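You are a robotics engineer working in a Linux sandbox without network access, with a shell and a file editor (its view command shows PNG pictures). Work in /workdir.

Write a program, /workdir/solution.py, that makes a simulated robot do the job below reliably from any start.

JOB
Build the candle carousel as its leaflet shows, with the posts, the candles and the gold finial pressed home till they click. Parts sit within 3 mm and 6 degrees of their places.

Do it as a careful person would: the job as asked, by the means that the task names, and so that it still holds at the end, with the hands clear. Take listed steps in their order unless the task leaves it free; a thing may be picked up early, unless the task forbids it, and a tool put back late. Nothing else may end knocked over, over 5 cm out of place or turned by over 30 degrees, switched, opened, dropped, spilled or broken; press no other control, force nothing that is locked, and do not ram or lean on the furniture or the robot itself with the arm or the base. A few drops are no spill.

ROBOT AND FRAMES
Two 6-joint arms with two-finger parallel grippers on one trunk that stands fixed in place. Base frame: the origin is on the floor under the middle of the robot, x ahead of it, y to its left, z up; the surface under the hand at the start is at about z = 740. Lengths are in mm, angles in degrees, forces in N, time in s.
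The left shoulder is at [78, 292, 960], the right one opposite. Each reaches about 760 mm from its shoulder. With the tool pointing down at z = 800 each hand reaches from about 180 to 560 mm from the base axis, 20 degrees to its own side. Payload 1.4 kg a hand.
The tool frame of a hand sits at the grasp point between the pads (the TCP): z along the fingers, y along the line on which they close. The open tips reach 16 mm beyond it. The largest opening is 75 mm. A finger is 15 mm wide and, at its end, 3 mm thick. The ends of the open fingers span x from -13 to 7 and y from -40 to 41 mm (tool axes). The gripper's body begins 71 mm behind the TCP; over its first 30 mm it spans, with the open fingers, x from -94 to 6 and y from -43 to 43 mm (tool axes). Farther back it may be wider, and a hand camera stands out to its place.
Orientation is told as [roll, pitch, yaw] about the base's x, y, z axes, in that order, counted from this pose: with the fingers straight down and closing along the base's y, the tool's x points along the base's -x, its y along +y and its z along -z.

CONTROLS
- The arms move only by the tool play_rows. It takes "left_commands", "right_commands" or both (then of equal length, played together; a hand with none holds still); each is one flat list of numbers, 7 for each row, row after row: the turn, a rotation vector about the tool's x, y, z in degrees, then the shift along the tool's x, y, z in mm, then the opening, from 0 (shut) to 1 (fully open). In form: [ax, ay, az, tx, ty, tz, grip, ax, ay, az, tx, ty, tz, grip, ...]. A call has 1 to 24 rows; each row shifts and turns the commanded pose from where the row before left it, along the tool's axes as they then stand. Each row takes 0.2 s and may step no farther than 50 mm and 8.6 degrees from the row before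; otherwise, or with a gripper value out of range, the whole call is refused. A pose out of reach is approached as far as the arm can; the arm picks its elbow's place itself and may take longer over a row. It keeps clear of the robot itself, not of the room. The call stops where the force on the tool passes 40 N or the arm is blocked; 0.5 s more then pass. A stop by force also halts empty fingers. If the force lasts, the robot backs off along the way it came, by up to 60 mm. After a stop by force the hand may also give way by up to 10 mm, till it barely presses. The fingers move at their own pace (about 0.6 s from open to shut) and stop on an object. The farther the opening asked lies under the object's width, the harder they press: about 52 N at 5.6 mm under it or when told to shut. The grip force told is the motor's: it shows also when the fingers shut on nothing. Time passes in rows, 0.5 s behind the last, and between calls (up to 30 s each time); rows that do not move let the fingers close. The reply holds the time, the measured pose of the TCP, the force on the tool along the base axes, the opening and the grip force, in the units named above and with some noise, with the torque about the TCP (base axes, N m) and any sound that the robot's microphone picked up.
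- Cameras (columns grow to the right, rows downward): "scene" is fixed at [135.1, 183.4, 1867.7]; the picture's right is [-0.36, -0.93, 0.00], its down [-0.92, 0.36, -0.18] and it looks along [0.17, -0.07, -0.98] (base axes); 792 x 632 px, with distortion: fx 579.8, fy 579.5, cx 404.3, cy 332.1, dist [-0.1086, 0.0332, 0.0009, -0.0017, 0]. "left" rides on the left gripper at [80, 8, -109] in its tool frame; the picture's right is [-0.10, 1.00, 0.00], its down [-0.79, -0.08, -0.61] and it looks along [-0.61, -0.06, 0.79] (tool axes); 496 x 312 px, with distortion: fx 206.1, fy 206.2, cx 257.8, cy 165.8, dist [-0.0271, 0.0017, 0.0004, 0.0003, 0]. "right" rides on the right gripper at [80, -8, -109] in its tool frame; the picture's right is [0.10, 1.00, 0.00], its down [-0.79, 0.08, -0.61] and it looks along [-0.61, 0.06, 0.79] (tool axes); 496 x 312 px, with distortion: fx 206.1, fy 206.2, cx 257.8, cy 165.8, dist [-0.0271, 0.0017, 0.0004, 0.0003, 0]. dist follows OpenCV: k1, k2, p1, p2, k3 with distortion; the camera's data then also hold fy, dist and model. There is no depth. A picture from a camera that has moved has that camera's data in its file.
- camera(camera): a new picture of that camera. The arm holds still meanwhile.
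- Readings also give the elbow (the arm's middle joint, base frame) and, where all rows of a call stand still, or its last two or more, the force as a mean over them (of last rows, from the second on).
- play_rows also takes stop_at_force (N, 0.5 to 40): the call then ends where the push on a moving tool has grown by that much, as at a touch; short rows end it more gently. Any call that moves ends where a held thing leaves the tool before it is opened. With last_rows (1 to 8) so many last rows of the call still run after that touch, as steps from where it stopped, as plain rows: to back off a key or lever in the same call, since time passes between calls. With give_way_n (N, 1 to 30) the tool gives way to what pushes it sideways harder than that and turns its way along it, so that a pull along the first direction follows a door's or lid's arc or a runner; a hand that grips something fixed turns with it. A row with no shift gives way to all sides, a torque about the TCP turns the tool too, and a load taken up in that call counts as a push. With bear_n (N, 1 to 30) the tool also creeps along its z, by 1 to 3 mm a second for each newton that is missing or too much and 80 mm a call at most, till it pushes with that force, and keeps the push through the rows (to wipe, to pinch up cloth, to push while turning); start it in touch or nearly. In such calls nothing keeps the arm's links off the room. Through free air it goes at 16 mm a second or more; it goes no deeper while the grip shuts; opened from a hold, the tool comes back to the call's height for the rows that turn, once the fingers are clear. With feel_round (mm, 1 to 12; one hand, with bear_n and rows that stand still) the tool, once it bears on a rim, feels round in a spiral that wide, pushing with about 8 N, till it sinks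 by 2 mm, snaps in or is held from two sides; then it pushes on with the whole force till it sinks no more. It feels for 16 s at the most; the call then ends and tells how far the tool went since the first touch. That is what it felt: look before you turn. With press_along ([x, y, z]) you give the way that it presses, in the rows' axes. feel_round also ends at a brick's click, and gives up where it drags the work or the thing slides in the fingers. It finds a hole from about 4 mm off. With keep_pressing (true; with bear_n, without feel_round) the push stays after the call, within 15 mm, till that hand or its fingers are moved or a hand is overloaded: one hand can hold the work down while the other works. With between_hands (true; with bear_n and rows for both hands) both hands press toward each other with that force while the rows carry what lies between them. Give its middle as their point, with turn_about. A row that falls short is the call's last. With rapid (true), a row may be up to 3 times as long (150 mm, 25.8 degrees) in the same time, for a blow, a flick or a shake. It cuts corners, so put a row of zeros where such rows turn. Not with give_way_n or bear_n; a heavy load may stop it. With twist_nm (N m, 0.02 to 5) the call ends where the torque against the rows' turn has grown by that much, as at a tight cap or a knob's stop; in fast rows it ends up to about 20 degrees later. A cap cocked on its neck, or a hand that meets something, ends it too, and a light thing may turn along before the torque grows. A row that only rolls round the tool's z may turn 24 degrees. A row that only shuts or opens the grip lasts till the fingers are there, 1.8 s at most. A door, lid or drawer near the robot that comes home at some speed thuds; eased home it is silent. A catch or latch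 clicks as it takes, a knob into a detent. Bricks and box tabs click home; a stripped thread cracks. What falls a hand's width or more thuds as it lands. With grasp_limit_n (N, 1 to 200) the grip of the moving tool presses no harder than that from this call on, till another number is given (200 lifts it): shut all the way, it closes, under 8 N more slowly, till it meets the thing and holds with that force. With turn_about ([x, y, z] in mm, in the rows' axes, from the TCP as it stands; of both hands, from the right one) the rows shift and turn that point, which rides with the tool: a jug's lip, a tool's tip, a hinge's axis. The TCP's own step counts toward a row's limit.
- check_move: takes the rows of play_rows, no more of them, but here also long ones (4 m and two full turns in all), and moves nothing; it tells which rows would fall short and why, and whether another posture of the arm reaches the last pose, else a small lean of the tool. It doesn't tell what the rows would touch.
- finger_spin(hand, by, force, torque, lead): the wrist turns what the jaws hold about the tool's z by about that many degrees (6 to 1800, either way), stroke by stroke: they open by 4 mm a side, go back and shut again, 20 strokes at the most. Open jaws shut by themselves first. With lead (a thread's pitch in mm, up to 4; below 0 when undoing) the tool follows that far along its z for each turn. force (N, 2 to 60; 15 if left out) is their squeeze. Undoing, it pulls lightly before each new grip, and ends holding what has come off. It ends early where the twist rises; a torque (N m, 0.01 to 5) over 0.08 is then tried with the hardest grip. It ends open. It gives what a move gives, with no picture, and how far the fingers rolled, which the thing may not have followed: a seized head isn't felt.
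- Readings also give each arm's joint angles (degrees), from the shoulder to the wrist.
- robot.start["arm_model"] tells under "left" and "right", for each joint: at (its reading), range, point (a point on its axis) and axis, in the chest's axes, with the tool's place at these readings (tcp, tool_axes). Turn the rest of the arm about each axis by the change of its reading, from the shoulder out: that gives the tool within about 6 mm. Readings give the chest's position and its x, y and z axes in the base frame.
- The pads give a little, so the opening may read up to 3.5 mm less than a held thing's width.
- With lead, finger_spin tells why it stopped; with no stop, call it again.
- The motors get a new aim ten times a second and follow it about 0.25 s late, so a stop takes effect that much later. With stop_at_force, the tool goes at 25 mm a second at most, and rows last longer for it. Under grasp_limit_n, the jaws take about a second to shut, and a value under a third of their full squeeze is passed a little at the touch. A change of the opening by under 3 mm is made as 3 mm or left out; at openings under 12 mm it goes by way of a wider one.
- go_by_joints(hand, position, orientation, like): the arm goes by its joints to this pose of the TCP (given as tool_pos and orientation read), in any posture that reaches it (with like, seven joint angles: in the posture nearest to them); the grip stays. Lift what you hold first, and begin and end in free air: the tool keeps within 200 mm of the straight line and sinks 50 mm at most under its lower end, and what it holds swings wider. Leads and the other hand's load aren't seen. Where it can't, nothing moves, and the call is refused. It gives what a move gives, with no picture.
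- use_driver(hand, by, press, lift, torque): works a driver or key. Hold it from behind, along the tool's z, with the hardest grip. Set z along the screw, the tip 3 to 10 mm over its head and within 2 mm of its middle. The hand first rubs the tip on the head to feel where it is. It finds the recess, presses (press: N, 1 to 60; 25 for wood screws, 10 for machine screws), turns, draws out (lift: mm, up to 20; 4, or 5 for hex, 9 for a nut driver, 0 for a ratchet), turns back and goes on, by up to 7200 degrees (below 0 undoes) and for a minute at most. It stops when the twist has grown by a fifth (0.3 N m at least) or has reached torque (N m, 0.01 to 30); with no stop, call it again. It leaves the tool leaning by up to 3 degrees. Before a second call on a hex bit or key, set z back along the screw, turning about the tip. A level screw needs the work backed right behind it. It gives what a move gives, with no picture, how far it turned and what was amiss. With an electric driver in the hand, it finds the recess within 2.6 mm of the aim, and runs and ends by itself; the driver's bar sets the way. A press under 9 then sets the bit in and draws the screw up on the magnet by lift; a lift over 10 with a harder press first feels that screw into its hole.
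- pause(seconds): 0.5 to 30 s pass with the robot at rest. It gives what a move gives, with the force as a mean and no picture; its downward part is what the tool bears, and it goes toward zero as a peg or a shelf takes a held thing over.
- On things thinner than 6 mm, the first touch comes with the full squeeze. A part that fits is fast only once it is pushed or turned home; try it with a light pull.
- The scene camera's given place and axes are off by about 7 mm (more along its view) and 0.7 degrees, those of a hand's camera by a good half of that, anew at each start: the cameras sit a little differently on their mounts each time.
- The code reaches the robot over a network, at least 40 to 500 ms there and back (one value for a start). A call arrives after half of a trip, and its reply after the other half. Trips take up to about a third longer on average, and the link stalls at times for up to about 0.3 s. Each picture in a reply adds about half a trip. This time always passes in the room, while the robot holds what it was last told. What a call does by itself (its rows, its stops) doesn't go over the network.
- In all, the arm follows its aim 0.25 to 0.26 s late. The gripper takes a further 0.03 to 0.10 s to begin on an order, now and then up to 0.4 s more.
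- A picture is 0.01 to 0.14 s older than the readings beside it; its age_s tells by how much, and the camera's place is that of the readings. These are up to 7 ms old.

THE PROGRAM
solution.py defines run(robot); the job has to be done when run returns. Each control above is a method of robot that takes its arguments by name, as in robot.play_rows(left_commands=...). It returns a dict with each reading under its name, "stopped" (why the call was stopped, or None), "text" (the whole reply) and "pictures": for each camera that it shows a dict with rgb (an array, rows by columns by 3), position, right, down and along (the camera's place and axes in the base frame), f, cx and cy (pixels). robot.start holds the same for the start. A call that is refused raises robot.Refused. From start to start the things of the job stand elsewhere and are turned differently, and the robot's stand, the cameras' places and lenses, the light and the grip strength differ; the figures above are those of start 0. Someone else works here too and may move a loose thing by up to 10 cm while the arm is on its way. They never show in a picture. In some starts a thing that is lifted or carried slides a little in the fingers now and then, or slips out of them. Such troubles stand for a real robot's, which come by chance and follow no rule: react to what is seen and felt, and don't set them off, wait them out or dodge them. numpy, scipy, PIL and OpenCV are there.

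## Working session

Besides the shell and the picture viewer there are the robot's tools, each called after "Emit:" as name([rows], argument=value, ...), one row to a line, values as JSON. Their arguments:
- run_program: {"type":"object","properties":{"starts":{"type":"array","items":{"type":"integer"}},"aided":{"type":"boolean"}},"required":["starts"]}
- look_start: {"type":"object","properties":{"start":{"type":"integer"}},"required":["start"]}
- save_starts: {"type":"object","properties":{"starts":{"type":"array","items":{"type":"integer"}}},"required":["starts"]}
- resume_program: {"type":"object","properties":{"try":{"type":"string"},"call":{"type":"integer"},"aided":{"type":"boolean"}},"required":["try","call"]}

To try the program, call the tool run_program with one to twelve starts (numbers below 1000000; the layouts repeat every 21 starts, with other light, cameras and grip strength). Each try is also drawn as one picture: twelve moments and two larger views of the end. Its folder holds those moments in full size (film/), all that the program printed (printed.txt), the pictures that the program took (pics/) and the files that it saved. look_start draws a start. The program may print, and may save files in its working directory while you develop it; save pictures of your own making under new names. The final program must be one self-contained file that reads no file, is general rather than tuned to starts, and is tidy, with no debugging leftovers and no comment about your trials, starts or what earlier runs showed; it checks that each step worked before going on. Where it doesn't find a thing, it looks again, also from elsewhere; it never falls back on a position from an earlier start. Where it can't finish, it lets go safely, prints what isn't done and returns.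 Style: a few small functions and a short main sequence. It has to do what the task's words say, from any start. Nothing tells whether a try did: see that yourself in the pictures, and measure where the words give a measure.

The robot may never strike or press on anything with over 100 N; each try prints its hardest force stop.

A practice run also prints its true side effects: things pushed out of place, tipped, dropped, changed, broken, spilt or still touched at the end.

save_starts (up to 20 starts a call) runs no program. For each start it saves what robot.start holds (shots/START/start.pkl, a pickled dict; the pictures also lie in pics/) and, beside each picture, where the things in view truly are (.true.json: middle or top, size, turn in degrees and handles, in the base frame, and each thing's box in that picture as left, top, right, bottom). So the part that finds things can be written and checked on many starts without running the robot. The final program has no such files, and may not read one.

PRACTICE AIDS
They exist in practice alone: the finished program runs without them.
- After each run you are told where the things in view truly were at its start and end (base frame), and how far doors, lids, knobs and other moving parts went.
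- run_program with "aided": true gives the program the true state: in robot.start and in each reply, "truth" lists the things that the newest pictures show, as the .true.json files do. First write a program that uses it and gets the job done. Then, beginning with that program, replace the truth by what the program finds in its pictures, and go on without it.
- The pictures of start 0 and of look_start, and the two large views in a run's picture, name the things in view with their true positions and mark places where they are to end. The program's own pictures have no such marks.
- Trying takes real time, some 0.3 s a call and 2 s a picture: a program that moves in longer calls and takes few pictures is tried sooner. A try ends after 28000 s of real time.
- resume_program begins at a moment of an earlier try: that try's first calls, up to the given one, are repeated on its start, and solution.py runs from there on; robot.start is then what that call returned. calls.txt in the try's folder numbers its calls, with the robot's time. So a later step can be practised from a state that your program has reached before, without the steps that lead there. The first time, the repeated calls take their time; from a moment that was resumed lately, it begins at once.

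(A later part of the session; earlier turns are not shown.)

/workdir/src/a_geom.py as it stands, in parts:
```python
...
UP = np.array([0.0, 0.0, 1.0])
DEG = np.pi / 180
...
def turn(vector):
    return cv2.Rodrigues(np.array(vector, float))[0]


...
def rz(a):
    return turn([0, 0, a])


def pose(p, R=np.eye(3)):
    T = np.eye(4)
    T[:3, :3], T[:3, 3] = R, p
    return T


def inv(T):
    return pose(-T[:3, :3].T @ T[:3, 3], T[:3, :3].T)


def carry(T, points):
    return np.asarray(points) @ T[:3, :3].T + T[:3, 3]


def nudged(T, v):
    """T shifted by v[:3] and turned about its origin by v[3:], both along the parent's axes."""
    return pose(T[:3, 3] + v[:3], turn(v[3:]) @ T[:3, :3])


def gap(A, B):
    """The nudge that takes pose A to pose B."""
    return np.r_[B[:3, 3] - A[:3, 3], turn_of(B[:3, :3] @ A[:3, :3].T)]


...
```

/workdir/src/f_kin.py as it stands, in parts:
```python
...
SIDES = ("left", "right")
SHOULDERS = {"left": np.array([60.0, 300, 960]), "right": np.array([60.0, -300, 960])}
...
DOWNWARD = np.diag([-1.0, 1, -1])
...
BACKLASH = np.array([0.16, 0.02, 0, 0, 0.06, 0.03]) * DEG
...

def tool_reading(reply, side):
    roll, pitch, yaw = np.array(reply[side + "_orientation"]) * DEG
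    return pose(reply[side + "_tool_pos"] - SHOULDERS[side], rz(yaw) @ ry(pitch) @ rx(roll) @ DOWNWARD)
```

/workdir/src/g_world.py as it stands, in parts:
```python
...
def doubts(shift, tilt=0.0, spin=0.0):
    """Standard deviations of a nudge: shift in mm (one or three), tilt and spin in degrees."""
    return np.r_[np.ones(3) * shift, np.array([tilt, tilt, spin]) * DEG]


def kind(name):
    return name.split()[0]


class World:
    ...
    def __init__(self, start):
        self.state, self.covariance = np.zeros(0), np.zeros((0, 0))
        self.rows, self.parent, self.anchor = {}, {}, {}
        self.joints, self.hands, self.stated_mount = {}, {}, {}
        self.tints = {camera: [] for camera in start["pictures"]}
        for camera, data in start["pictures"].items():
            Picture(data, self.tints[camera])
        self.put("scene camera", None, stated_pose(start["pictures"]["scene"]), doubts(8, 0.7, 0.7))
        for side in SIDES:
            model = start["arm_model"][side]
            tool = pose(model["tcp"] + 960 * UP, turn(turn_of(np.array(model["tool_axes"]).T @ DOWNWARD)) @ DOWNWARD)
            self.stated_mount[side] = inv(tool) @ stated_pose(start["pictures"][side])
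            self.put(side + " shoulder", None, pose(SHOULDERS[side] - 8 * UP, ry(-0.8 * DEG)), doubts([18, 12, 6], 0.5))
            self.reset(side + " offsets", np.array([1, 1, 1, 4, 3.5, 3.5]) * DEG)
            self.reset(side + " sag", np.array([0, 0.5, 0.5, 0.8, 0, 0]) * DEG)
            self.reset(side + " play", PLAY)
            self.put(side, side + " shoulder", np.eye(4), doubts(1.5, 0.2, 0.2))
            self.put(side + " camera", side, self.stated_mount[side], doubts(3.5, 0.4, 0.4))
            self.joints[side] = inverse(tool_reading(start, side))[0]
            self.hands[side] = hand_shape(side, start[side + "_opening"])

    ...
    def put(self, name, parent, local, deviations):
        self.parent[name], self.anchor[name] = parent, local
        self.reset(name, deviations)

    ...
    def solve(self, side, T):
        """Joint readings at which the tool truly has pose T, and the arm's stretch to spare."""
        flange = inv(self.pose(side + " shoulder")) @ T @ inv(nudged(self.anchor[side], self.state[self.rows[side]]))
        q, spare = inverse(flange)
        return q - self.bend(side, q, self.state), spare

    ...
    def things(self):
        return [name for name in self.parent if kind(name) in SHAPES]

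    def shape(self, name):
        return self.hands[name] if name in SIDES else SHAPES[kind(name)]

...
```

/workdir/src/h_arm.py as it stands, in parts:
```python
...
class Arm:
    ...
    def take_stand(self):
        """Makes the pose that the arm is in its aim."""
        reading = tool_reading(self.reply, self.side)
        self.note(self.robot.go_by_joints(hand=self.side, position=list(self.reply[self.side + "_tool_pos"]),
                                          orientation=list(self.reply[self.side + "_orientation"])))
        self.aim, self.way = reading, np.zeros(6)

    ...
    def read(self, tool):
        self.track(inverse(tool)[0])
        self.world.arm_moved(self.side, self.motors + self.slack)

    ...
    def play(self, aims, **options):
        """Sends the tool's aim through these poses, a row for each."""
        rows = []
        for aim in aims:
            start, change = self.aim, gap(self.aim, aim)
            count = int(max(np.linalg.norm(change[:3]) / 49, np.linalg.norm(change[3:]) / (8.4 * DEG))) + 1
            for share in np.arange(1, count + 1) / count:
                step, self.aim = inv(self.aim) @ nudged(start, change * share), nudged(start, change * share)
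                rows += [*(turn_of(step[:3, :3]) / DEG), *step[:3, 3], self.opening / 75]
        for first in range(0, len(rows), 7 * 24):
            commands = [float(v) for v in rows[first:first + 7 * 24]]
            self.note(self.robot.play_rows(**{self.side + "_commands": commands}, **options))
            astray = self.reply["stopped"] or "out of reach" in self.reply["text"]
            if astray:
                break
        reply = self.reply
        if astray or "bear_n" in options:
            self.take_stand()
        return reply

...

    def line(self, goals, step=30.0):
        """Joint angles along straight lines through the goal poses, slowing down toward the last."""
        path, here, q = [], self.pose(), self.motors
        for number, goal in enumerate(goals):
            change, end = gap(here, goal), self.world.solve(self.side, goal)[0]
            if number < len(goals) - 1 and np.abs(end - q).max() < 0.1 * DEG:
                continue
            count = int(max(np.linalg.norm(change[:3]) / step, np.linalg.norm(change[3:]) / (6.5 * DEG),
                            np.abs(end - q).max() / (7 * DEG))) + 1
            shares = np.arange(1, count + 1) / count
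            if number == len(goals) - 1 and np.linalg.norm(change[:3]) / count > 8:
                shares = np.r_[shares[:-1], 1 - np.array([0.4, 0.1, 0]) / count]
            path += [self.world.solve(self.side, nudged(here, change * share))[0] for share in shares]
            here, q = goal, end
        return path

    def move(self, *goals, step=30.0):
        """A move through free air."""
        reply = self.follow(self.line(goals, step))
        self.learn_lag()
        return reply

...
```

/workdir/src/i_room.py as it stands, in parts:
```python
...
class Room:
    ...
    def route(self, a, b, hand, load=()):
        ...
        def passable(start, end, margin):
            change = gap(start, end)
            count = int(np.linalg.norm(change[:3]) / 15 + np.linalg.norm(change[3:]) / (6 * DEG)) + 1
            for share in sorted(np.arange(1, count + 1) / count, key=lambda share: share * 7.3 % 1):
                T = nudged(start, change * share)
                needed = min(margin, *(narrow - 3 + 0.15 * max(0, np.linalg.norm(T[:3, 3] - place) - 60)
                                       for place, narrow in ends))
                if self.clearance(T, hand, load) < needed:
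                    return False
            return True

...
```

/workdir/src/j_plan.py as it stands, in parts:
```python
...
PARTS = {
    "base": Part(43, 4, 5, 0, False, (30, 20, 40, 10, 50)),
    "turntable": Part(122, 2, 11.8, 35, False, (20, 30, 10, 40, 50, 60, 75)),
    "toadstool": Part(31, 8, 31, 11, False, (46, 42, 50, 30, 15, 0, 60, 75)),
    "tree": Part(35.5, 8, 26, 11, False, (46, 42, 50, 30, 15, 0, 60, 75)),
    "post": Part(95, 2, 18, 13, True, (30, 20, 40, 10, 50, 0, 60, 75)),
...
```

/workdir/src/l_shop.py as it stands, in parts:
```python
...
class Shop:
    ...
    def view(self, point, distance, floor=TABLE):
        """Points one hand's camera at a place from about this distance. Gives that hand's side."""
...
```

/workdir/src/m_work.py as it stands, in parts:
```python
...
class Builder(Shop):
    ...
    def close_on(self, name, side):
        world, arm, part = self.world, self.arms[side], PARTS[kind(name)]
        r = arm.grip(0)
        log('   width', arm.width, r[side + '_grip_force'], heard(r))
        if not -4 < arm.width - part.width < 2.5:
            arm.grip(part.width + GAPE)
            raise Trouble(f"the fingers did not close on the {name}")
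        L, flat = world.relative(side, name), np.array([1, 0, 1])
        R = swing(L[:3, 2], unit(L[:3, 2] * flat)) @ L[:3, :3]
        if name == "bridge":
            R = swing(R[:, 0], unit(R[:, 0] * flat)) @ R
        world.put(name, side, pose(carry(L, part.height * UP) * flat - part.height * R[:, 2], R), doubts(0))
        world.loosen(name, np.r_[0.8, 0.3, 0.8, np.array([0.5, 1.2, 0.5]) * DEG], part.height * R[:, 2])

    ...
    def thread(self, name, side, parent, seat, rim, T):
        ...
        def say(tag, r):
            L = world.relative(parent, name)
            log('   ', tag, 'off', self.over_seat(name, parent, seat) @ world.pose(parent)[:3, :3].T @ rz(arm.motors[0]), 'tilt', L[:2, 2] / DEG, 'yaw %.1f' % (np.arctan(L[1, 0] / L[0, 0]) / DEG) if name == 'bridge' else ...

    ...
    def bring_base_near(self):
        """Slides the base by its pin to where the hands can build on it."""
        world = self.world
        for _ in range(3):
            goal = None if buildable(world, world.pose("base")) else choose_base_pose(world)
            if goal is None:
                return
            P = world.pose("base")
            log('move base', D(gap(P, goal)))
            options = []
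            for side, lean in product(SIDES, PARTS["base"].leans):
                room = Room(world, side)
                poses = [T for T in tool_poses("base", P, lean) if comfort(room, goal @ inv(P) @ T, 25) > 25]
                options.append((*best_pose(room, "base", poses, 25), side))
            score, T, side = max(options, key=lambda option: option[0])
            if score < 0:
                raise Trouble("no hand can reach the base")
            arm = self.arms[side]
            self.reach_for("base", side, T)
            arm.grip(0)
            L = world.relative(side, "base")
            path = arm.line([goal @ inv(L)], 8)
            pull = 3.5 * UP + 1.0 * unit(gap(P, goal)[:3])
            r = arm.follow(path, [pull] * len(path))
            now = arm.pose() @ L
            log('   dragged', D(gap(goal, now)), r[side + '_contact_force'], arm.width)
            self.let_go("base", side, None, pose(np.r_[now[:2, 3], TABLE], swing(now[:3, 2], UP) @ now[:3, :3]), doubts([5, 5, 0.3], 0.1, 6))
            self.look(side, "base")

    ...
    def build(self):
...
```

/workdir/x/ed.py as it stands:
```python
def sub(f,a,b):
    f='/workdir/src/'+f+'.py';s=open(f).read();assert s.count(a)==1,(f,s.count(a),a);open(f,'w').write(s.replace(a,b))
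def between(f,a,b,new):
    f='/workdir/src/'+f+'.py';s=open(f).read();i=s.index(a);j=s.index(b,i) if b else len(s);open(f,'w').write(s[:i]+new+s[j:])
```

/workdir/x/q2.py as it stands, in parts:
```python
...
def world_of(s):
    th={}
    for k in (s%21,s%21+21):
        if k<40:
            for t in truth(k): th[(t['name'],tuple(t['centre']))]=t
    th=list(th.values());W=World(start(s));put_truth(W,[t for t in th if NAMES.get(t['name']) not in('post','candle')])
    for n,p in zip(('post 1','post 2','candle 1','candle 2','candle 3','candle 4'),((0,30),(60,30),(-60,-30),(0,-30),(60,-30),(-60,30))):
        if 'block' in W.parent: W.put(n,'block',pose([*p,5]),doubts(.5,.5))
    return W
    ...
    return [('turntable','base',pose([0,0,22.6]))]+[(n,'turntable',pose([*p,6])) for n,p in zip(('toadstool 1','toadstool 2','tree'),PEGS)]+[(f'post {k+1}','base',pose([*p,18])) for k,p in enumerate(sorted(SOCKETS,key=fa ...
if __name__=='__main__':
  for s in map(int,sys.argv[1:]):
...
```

Emit:
run_program(starts=[2,3,5])

```text
start 2: the program ran to its end; ended at 2 s after 3 calls; force stops 0; side effects: none; picture: runs/014_start2/film.png
truly, at the start (base frame, mm): carousel base middle [489.0, 36.0, 768.0], turned -93.0 degrees; carousel turntable middle [562.0, 237.0, 829.0], turned -68.0 degrees; wooden fir tree middle [382.0, 192.0, 771.0], turned -48.0 degrees; wooden toadstool middle [385.0, 447.0, 763.0], turned -74.0 degrees; wooden toadstool middle [597.0, 373.0, 763.0], turned 144.0 degrees; green bridge middle [306.0, 27.0, 747.0], turned 107.0 degrees; carousel fan wheel middle [372.0, -201.0, 752.0], turned -33.0 degrees; turned post middle [596.0, -223.0, 818.0], turned -82.0 degrees; turned post middle [605.0, -282.0, 818.0],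 turned -82.0 degrees; red carousel candle middle [528.0, -172.0, 778.0], turned -82.0 degrees; red carousel candle middle [537.0, -232.0, 778.0], turned -82.0 degrees; red carousel candle middle [546.0, -291.0, 778.0], turned -82.0 degrees; red carousel candle middle [588.0, -164.0, 778.0], turned -82.0 degrees; gold finial middle [311.0, 339.0, 751.0], turned 166.0 degrees
truly, at the end (base frame, mm): carousel base middle [489.0, 36.0, 768.0], turned -93.0 degrees; carousel turntable middle [562.0, 237.0, 829.0], turned -68.0 degrees; wooden fir tree middle [382.0, 192.0, 771.0], turned -48.0 degrees; wooden toadstool middle [385.0, 447.0, 763.0], turned -74.0 degrees; wooden toadstool middle [597.0, 373.0, 763.0], turned 144.0 degrees; green bridge middle [306.0, 27.0, 747.0], turned 107.0 degrees; carousel fan wheel middle [372.0, -201.0, 752.0], turned -33.0 degrees; turned post middle [596.0, -223.0, 818.0], turned -82.0 degrees; turned post middle [605.0, -282.0, 818.0], turned -82.0 degrees; red carousel candle middle [528.0, -172.0, 778.0], turned -82.0 degrees; red carousel candle middle [537.0, -232.0, 778.0], turned -82.0 degrees; red carousel candle middle [546.0, -291.0, 778.0], turned -82.0 degrees; red carousel candle middle [588.0, -164.0, 778.0], turned -82.0 degrees; gold finial middle [311.0, 339.0, 751.0], turned 166.0 degrees
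Traceback (most recent call last):
  File "solution.py", line 1668, in run
    try: Builder(Spy(robot)).build()
         ~~~~~~~~~~~~~~~~~~~~~~~~~^^
  File "solution.py", line 1619, in build
    self.take_stock()
    ~~~~~~~~~~~~~~~^^
  File "solution.py", line 1335, in take_stock
    self.park(*SIDES)
    ~~~~~~~~~^^^^^^^^
  File "solution.py", line 1251, in park
    self.travel(side, pose(SHOULDERS[side] + rz(bearing) @ [290, 0, 75], facing(bearing, 15 * DEG)))
    ~~~~~~~~~~~^^^^^^^^^^^^^^^^^^^^^^^^^^^^^^^^^^^^^^^^^^^^^^^^^^^^^^^^^^^^^^^^^^^^^^^^^^^^^^^^^^^^^
  File "solution.py", line 1240, in travel
    raise Trouble(f"the {side} hand has no free way")
<run_path>.Trouble: the left hand has no free way

start 3: the program ran to its end; ended at 3 s after 3 calls; force stops 0; side effects: none; picture: runs/014_start3/film.png
truly, at the start (base frame, mm): carousel base middle [451.0, -2.0, 768.0], turned -87.0 degrees; carousel turntable middle [463.0, 260.0, 829.0], turned -101.0 degrees; wooden fir tree middle [464.0, 156.0, 771.0], turned 149.0 degrees; wooden toadstool middle [265.0, 329.0, 763.0], turned 45.0 degrees; wooden toadstool middle [360.0, 243.0, 763.0], turned -159.0 degrees; green bridge middle [279.0, 70.0, 747.0], turned 70.0 degrees; carousel fan wheel middle [367.0, -321.0, 752.0], turned -177.0 degrees; turned post middle [577.0, -229.0, 818.0], turned -93.0 degrees; turned post middle [573.0, -289.0, 818.0], turned -93.0 degrees; red carousel candle middle [520.0, -166.0, 778.0], turned -93.0 degrees; red carousel candle middle [517.0, -226.0, 778.0], turned -93.0 degrees; red carousel candle middle [513.0, -285.0, 778.0], turned -93.0 degrees; red carousel candle middle [580.0, -169.0, 778.0], turned -93.0 degrees; gold finial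 middle [232.0, 249.0, 751.0], turned -168.0 degrees; drilled storage block middle [547.0, -227.0, 751.0], turned -93.0 degrees
truly, at the end (base frame, mm): carousel base middle [451.0, -2.0, 768.0], turned -87.0 degrees; carousel turntable middle [463.0, 260.0, 829.0], turned -101.0 degrees; wooden fir tree middle [464.0, 156.0, 771.0], turned 149.0 degrees; wooden toadstool middle [265.0, 329.0, 763.0], turned 45.0 degrees; wooden toadstool middle [360.0, 243.0, 763.0], turned -159.0 degrees; green bridge middle [279.0, 70.0, 747.0], turned 70.0 degrees; carousel fan wheel middle [367.0, -321.0, 752.0], turned -177.0 degrees; turned post middle [577.0, -229.0, 818.0], turned -93.0 degrees; turned post middle [573.0, -289.0, 818.0], turned -93.0 degrees; red carousel candle middle [520.0, -166.0, 778.0], turned -93.0 degrees; red carousel candle middle [517.0, -226.0, 778.0], turned -93.0 degrees; red carousel candle middle [513.0, -285.0, 778.0], turned -93.0 degrees; red carousel candle middle [580.0, -169.0, 778.0], turned -93.0 degrees; gold finial middle [232.0, 249.0, 751.0], turned -168.0 degrees; drilled storage block middle [547.0, -227.0, 751.0], turned -93.0 degrees
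Traceback (most recent call last):
  File "solution.py", line 1668, in run
    try: Builder(Spy(robot)).build()
         ~~~~~~~~~~~~~~~~~~~~~~~~~^^
  File "solution.py", line 1619, in build
    self.take_stock()
    ~~~~~~~~~~~~~~~^^
  File "solution.py", line 1335, in take_stock
    self.park(*SIDES)
    ~~~~~~~~~^^^^^^^^
  File "solution.py", line 1251, in park
    self.travel(side, pose(SHOULDERS[side] + rz(bearing) @ [290, 0, 75], facing(bearing, 15 * DEG)))
    ~~~~~~~~~~~^^^^^^^^^^^^^^^^^^^^^^^^^^^^^^^^^^^^^^^^^^^^^^^^^^^^^^^^^^^^^^^^^^^^^^^^^^^^^^^^^^^^^
  File "solution.py", line 1240, in travel
    raise Trouble(f"the {side} hand has no free way")
<run_path>.Trouble: the left hand has no free way

start 5: the program ran to its end; ended at 2 s after 3 calls; force stops 0; side effects: none; picture: runs/014_start5/film.png
truly, at the start (base frame, mm): carousel base middle [457.0, 0.0, 768.0], turned 112.0 degrees; carousel turntable middle [310.0, 332.0, 829.0], turned 39.0 degrees; wooden fir tree middle [250.0, 209.0, 771.0], turned -13.0 degrees; wooden toadstool middle [492.0, 209.0, 763.0], turned -4.0 degrees; wooden toadstool middle [566.0, 231.0, 763.0], turned 109.0 degrees; green bridge middle [227.0, 41.0, 747.0], turned -84.0 degrees; carousel fan wheel middle [318.0, -373.0, 752.0], turned 81.0 degrees; turned post middle [529.0, -256.0, 818.0], turned -87.0 degrees; turned post middle [532.0, -316.0, 818.0], turned -87.0 degrees; red carousel candle middle [465.0, -200.0, 778.0], turned -87.0 degrees; red carousel candle middle [469.0, -259.0, 778.0], turned -87.0 degrees; red carousel candle middle [472.0, -319.0, 778.0], turned -87.0 degrees; red carousel candle middle [525.0, -196.0, 778.0], turned -87.0 degrees; gold finial middle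 [310.0, 192.0, 751.0], turned -108.0 degrees; drilled storage block middle [499.0, -258.0, 751.0], turned -87.0 degrees
truly, at the end (base frame, mm): carousel base middle [457.0, 0.0, 768.0], turned 112.0 degrees; carousel turntable middle [310.0, 332.0, 829.0], turned 39.0 degrees; wooden fir tree middle [250.0, 209.0, 771.0], turned -13.0 degrees; wooden toadstool middle [492.0, 209.0, 763.0], turned -4.0 degrees; wooden toadstool middle [566.0, 231.0, 763.0], turned 109.0 degrees; green bridge middle [227.0, 41.0, 747.0], turned -84.0 degrees; carousel fan wheel middle [318.0, -373.0, 752.0], turned 81.0 degrees; turned post middle [529.0, -256.0, 818.0], turned -87.0 degrees; turned post middle [532.0, -316.0, 818.0], turned -87.0 degrees; red carousel candle middle [465.0, -200.0, 778.0], turned -87.0 degrees; red carousel candle middle [469.0, -259.0, 778.0], turned -87.0 degrees; red carousel candle middle [472.0, -319.0, 778.0], turned -87.0 degrees; red carousel candle middle [525.0, -196.0, 778.0], turned -87.0 degrees; gold finial middle [310.0, 192.0, 751.0], turned -108.0 degrees; drilled storage block middle [499.0, -258.0, 751.0], turned -87.0 degrees
Traceback (most recent call last):
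  File "solution.py", line 1668, in run
    try: Builder(Spy(robot)).build()
         ~~~~~~~~~~~~~~~~~~~~~~~~~^^
  File "solution.py", line 1619, in build
    self.take_stock()
    ~~~~~~~~~~~~~~~^^
  File "solution.py", line 1335, in take_stock
    self.park(*SIDES)
    ~~~~~~~~~^^^^^^^^
  File "solution.py", line 1251, in park
    self.travel(side, pose(SHOULDERS[side] + rz(bearing) @ [290, 0, 75], facing(bearing, 15 * DEG)))
    ~~~~~~~~~~~^^^^^^^^^^^^^^^^^^^^^^^^^^^^^^^^^^^^^^^^^^^^^^^^^^^^^^^^^^^^^^^^^^^^^^^^^^^^^^^^^^^^^
  File "solution.py", line 1240, in travel
    raise Trouble(f"the {side} hand has no free way")
<run_path>.Trouble: the left hand has no free way
```

```bash
cd /workdir && python3 - <<'E'
exec(open('/workdir/x/ed.py').read())
sub('f_kin','def tool_reading(','''def sweep(side, a, b, step, turn_step):
    """A function that gives the poses on a way round the shoulder from a to b, and how many steps that takes."""
    bearings = [np.arctan2(*(T[:3, 3] - SHOULDERS[side])[1::-1]) for T in (a, b)]
    start, end = (inv(pose(SHOULDERS[side], rz(bearing))) @ T for bearing, T in zip(bearings, (a, b)))
    change, swept = gap(start, end), bearings[1] - bearings[0]
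    length = np.hypot(np.linalg.norm(change[:3]), swept * max(start[0, 3], end[0, 3]))
    count = int(max(length / step, np.linalg.norm(change[3:] + swept * UP) / turn_step)) + 1
    return lambda share: pose(SHOULDERS[side], rz(bearings[0] + share * swept)) @ nudged(start, change * share), count


def tool_reading(''')
between('h_arm','    def line(','    def move(','''    def line(self, goals, step=30.0):
        """Joint angles on the way through the goal poses, slowing down toward the last."""
        path, here, q = [], self.pose(), self.motors
        for number, goal in enumerate(goals, 1):
            end = self.world.solve(self.side, goal)[0]
            if number < len(goals) and np.abs(end - q).max() < 0.1 * DEG:
                continue
            at, count = sweep(self.side, here, goal, step, 6.5 * DEG)
            count = max(count, int(np.abs(end - q).max() / (7 * DEG)) + 1)
            shares = np.arange(1, count + 1) / count
            if number == len(goals) and np.linalg.norm(gap(here, goal)[:3]) / count > 8:
                shares = np.r_[shares[:-1], 1 - np.array([0.4, 0.1, 0]) / count]
            path += [self.world.solve(self.side, at(share))[0] for share in shares]
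            here, q = goal, end
        return path

''')
sub('i_room','''            change = gap(start, end)
            count = int(np.linalg.norm(change[:3]) / 15 + np.linalg.norm(change[3:]) / (6 * DEG)) + 1
''','''            at, count = sweep(self.side, start, end, 12, 5 * DEG)
''')
sub('i_room','T = nudged(start, change * share)','T = at(share)')
E
cat > x/mock.py <<'E'
# kinematic dry run of the whole logic with an ideal arm and an oracle for vision
exec(open('/workdir/x/q2.py').read().split("if __name__")[0])
from scipy.spatial.transform import Rotation as Rot
class Mock:
    def __init__(s,st):
        s.start=st;s.T={x:tool_reading(st,x) for x in SIDES};s.o={x:75. for x in SIDES};s.t=0;s.last=None;s.shop=None
    def rep(s,text=''):
        r=dict(t=round(s.t,1),stopped=None,text=text)
        for x in SIDES:
            r[x+'_tool_pos']=s.T[x][:3,3]+SHOULDERS[x];r[x+'_orientation']=Rot.from_matrix(s.T[x][:3,:3]@DOWNWARD).as_euler('xyz')/DEG;r[x+'_opening']=s.o[x];r[x+'_contact_force']=0;r[x+'_grip_force']=0
        return r
    def go_by_joints(s,**k): return s.rep()
    def play_rows(s,**k):
        for x in SIDES:
            for r in np.reshape(k.get(x+'_commands',[]),(-1,7)):
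                s.T[x]=s.T[x]@pose(r[3:6],turn(r[:3]*DEG));s.t+=.2
                s.o[x]=r[6]*75 if r[6] else s.shop.wanted
        s.t+=.6;return s.rep()
LINES=[]
def log(*w): LINES.append(' '.join(map(str,w)))
FRICTION=FRICTION*1e-6;BACKLASH=BACKLASH*0
def find_pegs(*a): pass
class B(Builder):
    def look(s,side,*n): return list(n)
    def survey(s,side): pass
    def picture(s,side): pass
    def inspect(s,name): s.view(carry(s.world.pose(name),s.world.shape(name).middle),200)
    def reach_for(s,name,*a): s.wanted=PARTS[kind(name)].width-1;super().reach_for(name,*a)
    def press(s,*a): s.arms[a[1]].clicked=True
def dry(s):
    m=Mock(start(s));b=B(m);m.shop=b;W=world_of(s)
    if 'block' not in W.parent:
        W.put('block',None,pose([520,-140,740],rz(-1.5)),doubts(1))
        for n,p in zip(('post 1','post 2','candle 1','candle 2','candle 3','candle 4'),((0,30),(60,30),(-60,-30),(0,-30),(60,-30),(-60,30))): W.put(n,'block',pose([*p,5]),doubts(.5,.5))
    for n in W.things(): b.world.put(n,W.parent[n],W.anchor[n],doubts(.3))
    for a in b.arms.values(): a.learn_lag=lambda:0
    LINES.clear();t0=time.time()
    try: b.build()
    except Exception as e:
        import traceback;LINES.append('TROUBLE '+traceback.format_exc()[-420:])
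    print(s,'%.0fs cpu %.0fs sim'%(time.time()-t0,m.t),len(b.mounted),'|'.join(l.strip().split(' t ')[0].replace('toadstool','toad').replace('left','l').replace('right','r') for l in LINES if l.startswith(('TROUBLE','relay','move base','  spin','no ','the ')) or 'v' in sys.argv and not l.startswith('   ')),flush=True)
if __name__=='__main__':
    for s in sys.argv[1:]:
        if s!='v': dry(int(s))
E
sed -i "s/^if __name__=='__main__':\$/if __name__=='__main__':/" x/q2.py
(python3 x/mock.py 0 1 2 3 4 5 6 7 8 9 10 > /tmp/a.txt 2>&1 & python3 x/mock.py 11 12 13 14 15 16 17 18 19 20 > /tmp/b.txt 2>&1; wait); cat /tmp/a.txt /tmp/b.txt | cut -c1-700
```

```text
0 5s cpu 118s sim 3 TROUBLE the l hand has no free way|TROUBLE : the l hand has no free way

During handling of the above exception, another exception occurred:

Traceback (most recent call last):
  File "/workdir/x/mock.py", line 38, in dry
    try: b.build()
         ~~~~~~~^^
  File "/workdir/src/m_work.py", line 284, in build
    self.recover()
    ~~~~~~~~~~~~^^
  File "/workdir/src/m_work.py", line 267, in recover
    raise RuntimeError('holding')
RuntimeError: holding
1 4s cpu 91s sim 2 TROUBLE the l hand has no free way|TROUBLE : the l hand has no free way

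During handling of the above exception, another exception occurred:

Traceback (most recent call last):
  File "/workdir/x/mock.py", line 38, in dry
    try: b.build()
         ~~~~~~~^^
  File "/workdir/src/m_work.py", line 284, in build
    self.recover()
    ~~~~~~~~~~~~^^
  File "/workdir/src/m_work.py", line 267, in recover
    raise RuntimeError('holding')
RuntimeError: holding
2 9s cpu 239s sim 6 TROUBLE the l hand has no free way|TROUBLE : the l hand has no free way

During handling of the above exception, another exception occurred:

Traceback (most recent call last):
  File "/workdir/x/mock.py", line 38, in dry
    try: b.build()
         ~~~~~~~^^
  File "/workdir/src/m_work.py", line 284, in build
    self.recover()
    ~~~~~~~~~~~~^^
  File "/workdir/src/m_work.py", line 267, in recover
    raise RuntimeError('holding')
RuntimeError: holding
3 10s cpu 180s sim 3 spin -151.71969713113043 r 16|TROUBLE the r hand has no free way|TROUBLE the r hand has no free way|TROUBLE the r hand has no free way|TROUBLE the r hand has no free way
4 7s cpu 148s sim 3 spin 155.19181710373945 l 16|TROUBLE the l hand did not arrive|spin 155.19181710373945 l 16|TROUBLE the l hand did not arrive|spin 155.19181710373945 l 16|TROUBLE the l hand did not arrive|TROUBLE no hand can take the tree to its seat
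5 4s cpu 92s sim 2 TROUBLE the l hand has no free way|TROUBLE : the l hand has no free way

During handling of the above exception, another exception occurred:

Traceback (most recent call last):
  File "/workdir/x/mock.py", line 38, in dry
    try: b.build()
         ~~~~~~~^^
  File "/workdir/src/m_work.py", line 284, in build
    self.recover()
    ~~~~~~~~~~~~^^
  File "/workdir/src/m_work.py", line 267, in recover
    raise RuntimeError('holding')
RuntimeError: holding
6 16s cpu 459s sim 13 spin -119.85069771271229 r 13
7 11s cpu 146s sim 3 move base [  0. -20.   0.   0.   0.   0.]|move base [-20.   0.   0.   0.   0.   0.]|spin -136.07968282777153 l 15|TROUBLE the l hand has no free way|spin -136.07968282777153 l 15|TROUBLE the l hand has no free way|spin -136.07968282777153 l 15|TROUBLE the l hand has no free way|TROUBLE the l hand has no free way
8 8s cpu 157s sim 4 TROUBLE the l hand has no free way|TROUBLE the l hand has no free way|TROUBLE the l hand has no free way|TROUBLE the l hand has no free way
9 15s cpu 467s sim 13 
10 18s cpu 436s sim 12 spin 123.94511493268267 l 13|TROUBLE no hand can take the finial to its seat|TROUBLE no hand can take the finial to its seat|TROUBLE no hand can take the finial to its seat|TROUBLE no hand can take the finial to its seat
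11 17s cpu 505s sim 13 spin 141.4301614562929 l 15
12 5s cpu 121s sim 3 TROUBLE the l hand has no free way|TROUBLE : the l hand has no free way

During handling of the above exception, another exception occurred:

Traceback (most recent call last):
  File "/workdir/x/mock.py", line 38, in dry
    try: b.build()
         ~~~~~~~^^
  File "/workdir/src/m_work.py", line 284, in build
    self.recover()
    ~~~~~~~~~~~~^^
  File "/workdir/src/m_work.py", line 267, in recover
    raise RuntimeError('holding')
RuntimeError: holding
13 15s cpu 519s sim 13 spin 127.30783837492007 l 14
14 17s cpu 492s sim 13 spin 178.05485685268354 l 19
15 12s cpu 301s sim 7 move base [ 0.  0.  0.  0.  0. 22.]|spin -179.37407220939926 l 15|TROUBLE the l hand has no free way|TROUBLE : the l hand has no free way

During handling of the above exception, another exception occurred:

Traceback (most recent call last):
  File "/workdir/x/mock.py", line 38, in dry
    try: b.build()
         ~~~~~~~^^
  File "/workdir/src/m_work.py", line 284, in build
    self.recover()
    ~~~~~~~~~~~~^^
  File "/workdir/src/m_work.py", line 267, in recover
    raise RuntimeError('holding')
RuntimeError: holding
16 10s cpu 178s sim 3 move base [-20.  20.   0.   0.   0.   0.]|spin 157.4956992804091 l 15|TROUBLE the l hand has no free way|TROUBLE the l hand has no free way|TROUBLE the l hand has no free way|TROUBLE the l hand has no free way
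17 11s cpu 187s sim 3 move base [  0. -20.   0.   0.   0. -22.]|spin -133.6924273403369 r 13|TROUBLE the r hand has no free way|TROUBLE the r hand has no free way|TROUBLE the r hand has no free way|TROUBLE the r hand has no free way
18 5s cpu 170s sim 3 TROUBLE the r hand has no free way|TROUBLE  the r hand has no free way

During handling of the above exception, another exception occurred:

Traceback (most recent call last):
  File "/workdir/x/mock.py", line 38, in dry
    try: b.build()
         ~~~~~~~^^
  File "/workdir/src/m_work.py", line 284, in build
    self.recover()
    ~~~~~~~~~~~~^^
  File "/workdir/src/m_work.py", line 267, in recover
    raise RuntimeError('holding')
RuntimeError: holding
19 15s cpu 449s sim 13 
20 7s cpu 131s sim 3 move base [ 0.  0.  0.  0.  0. 22.]|TROUBLE the l hand has no free way|TROUBLE : the l hand has no free way

During handling of the above exception, another exception occurred:

Traceback (most recent call last):
  File "/workdir/x/mock.py", line 38, in dry
    try: b.build()
         ~~~~~~~^^
  File "/workdir/src/m_work.py", line 284, in build
    self.recover()
    ~~~~~~~~~~~~^^
  File "/workdir/src/m_work.py", line 267, in recover
    raise RuntimeError('holding')
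RuntimeError: holding
```

```bash
cd /workdir && wc -l src/*.py x/*.py | tail -60
```

```text
    73 src/a_geom.py
   102 src/b_shape.py
    65 src/c_parts.py
   150 src/d_vision.py
    57 src/e_fit.py
    68 src/f_kin.py
   184 src/g_world.py
   126 src/h_arm.py
    96 src/i_room.py
   157 src/j_plan.py
   136 src/k_find.py
   142 src/l_shop.py
   285 src/m_work.py
     1 x/_truth.py
    30 x/aid.py
    31 x/col.py
    21 x/d1.py
    11 x/d2.py
    13 x/d3.py
    47 x/dev.py
     4 x/ed.py
    11 x/f1.py
    15 x/f2.py
   115 x/fit0.py
    13 x/h1.py
    58 x/lib0.py
    22 x/m1.py
    28 x/m2.py
    29 x/m3.py
    21 x/m4.py
    26 x/m5.py
    22 x/m6.py
    56 x/m7.py
    23 x/m8.py
    12 x/m9.py
    44 x/mock.py
     5 x/p1.py
     7 x/p2.py
    16 x/p3.py
    30 x/q1.py
    22 x/q2.py
    37 x/r1.py
    17 x/r2.py
    37 x/r3.py
    82 x/r4.py
    18 x/r5.py
     5 x/r6.py
    28 x/s0.py
     9 x/s1.py
    19 x/s2.py
    12 x/s3.py
    10 x/s4.py
    27 x/s5.py
    10 x/s6.py
    20 x/s7.py
    21 x/show.py
    12 x/t1.py
  2738 total
```

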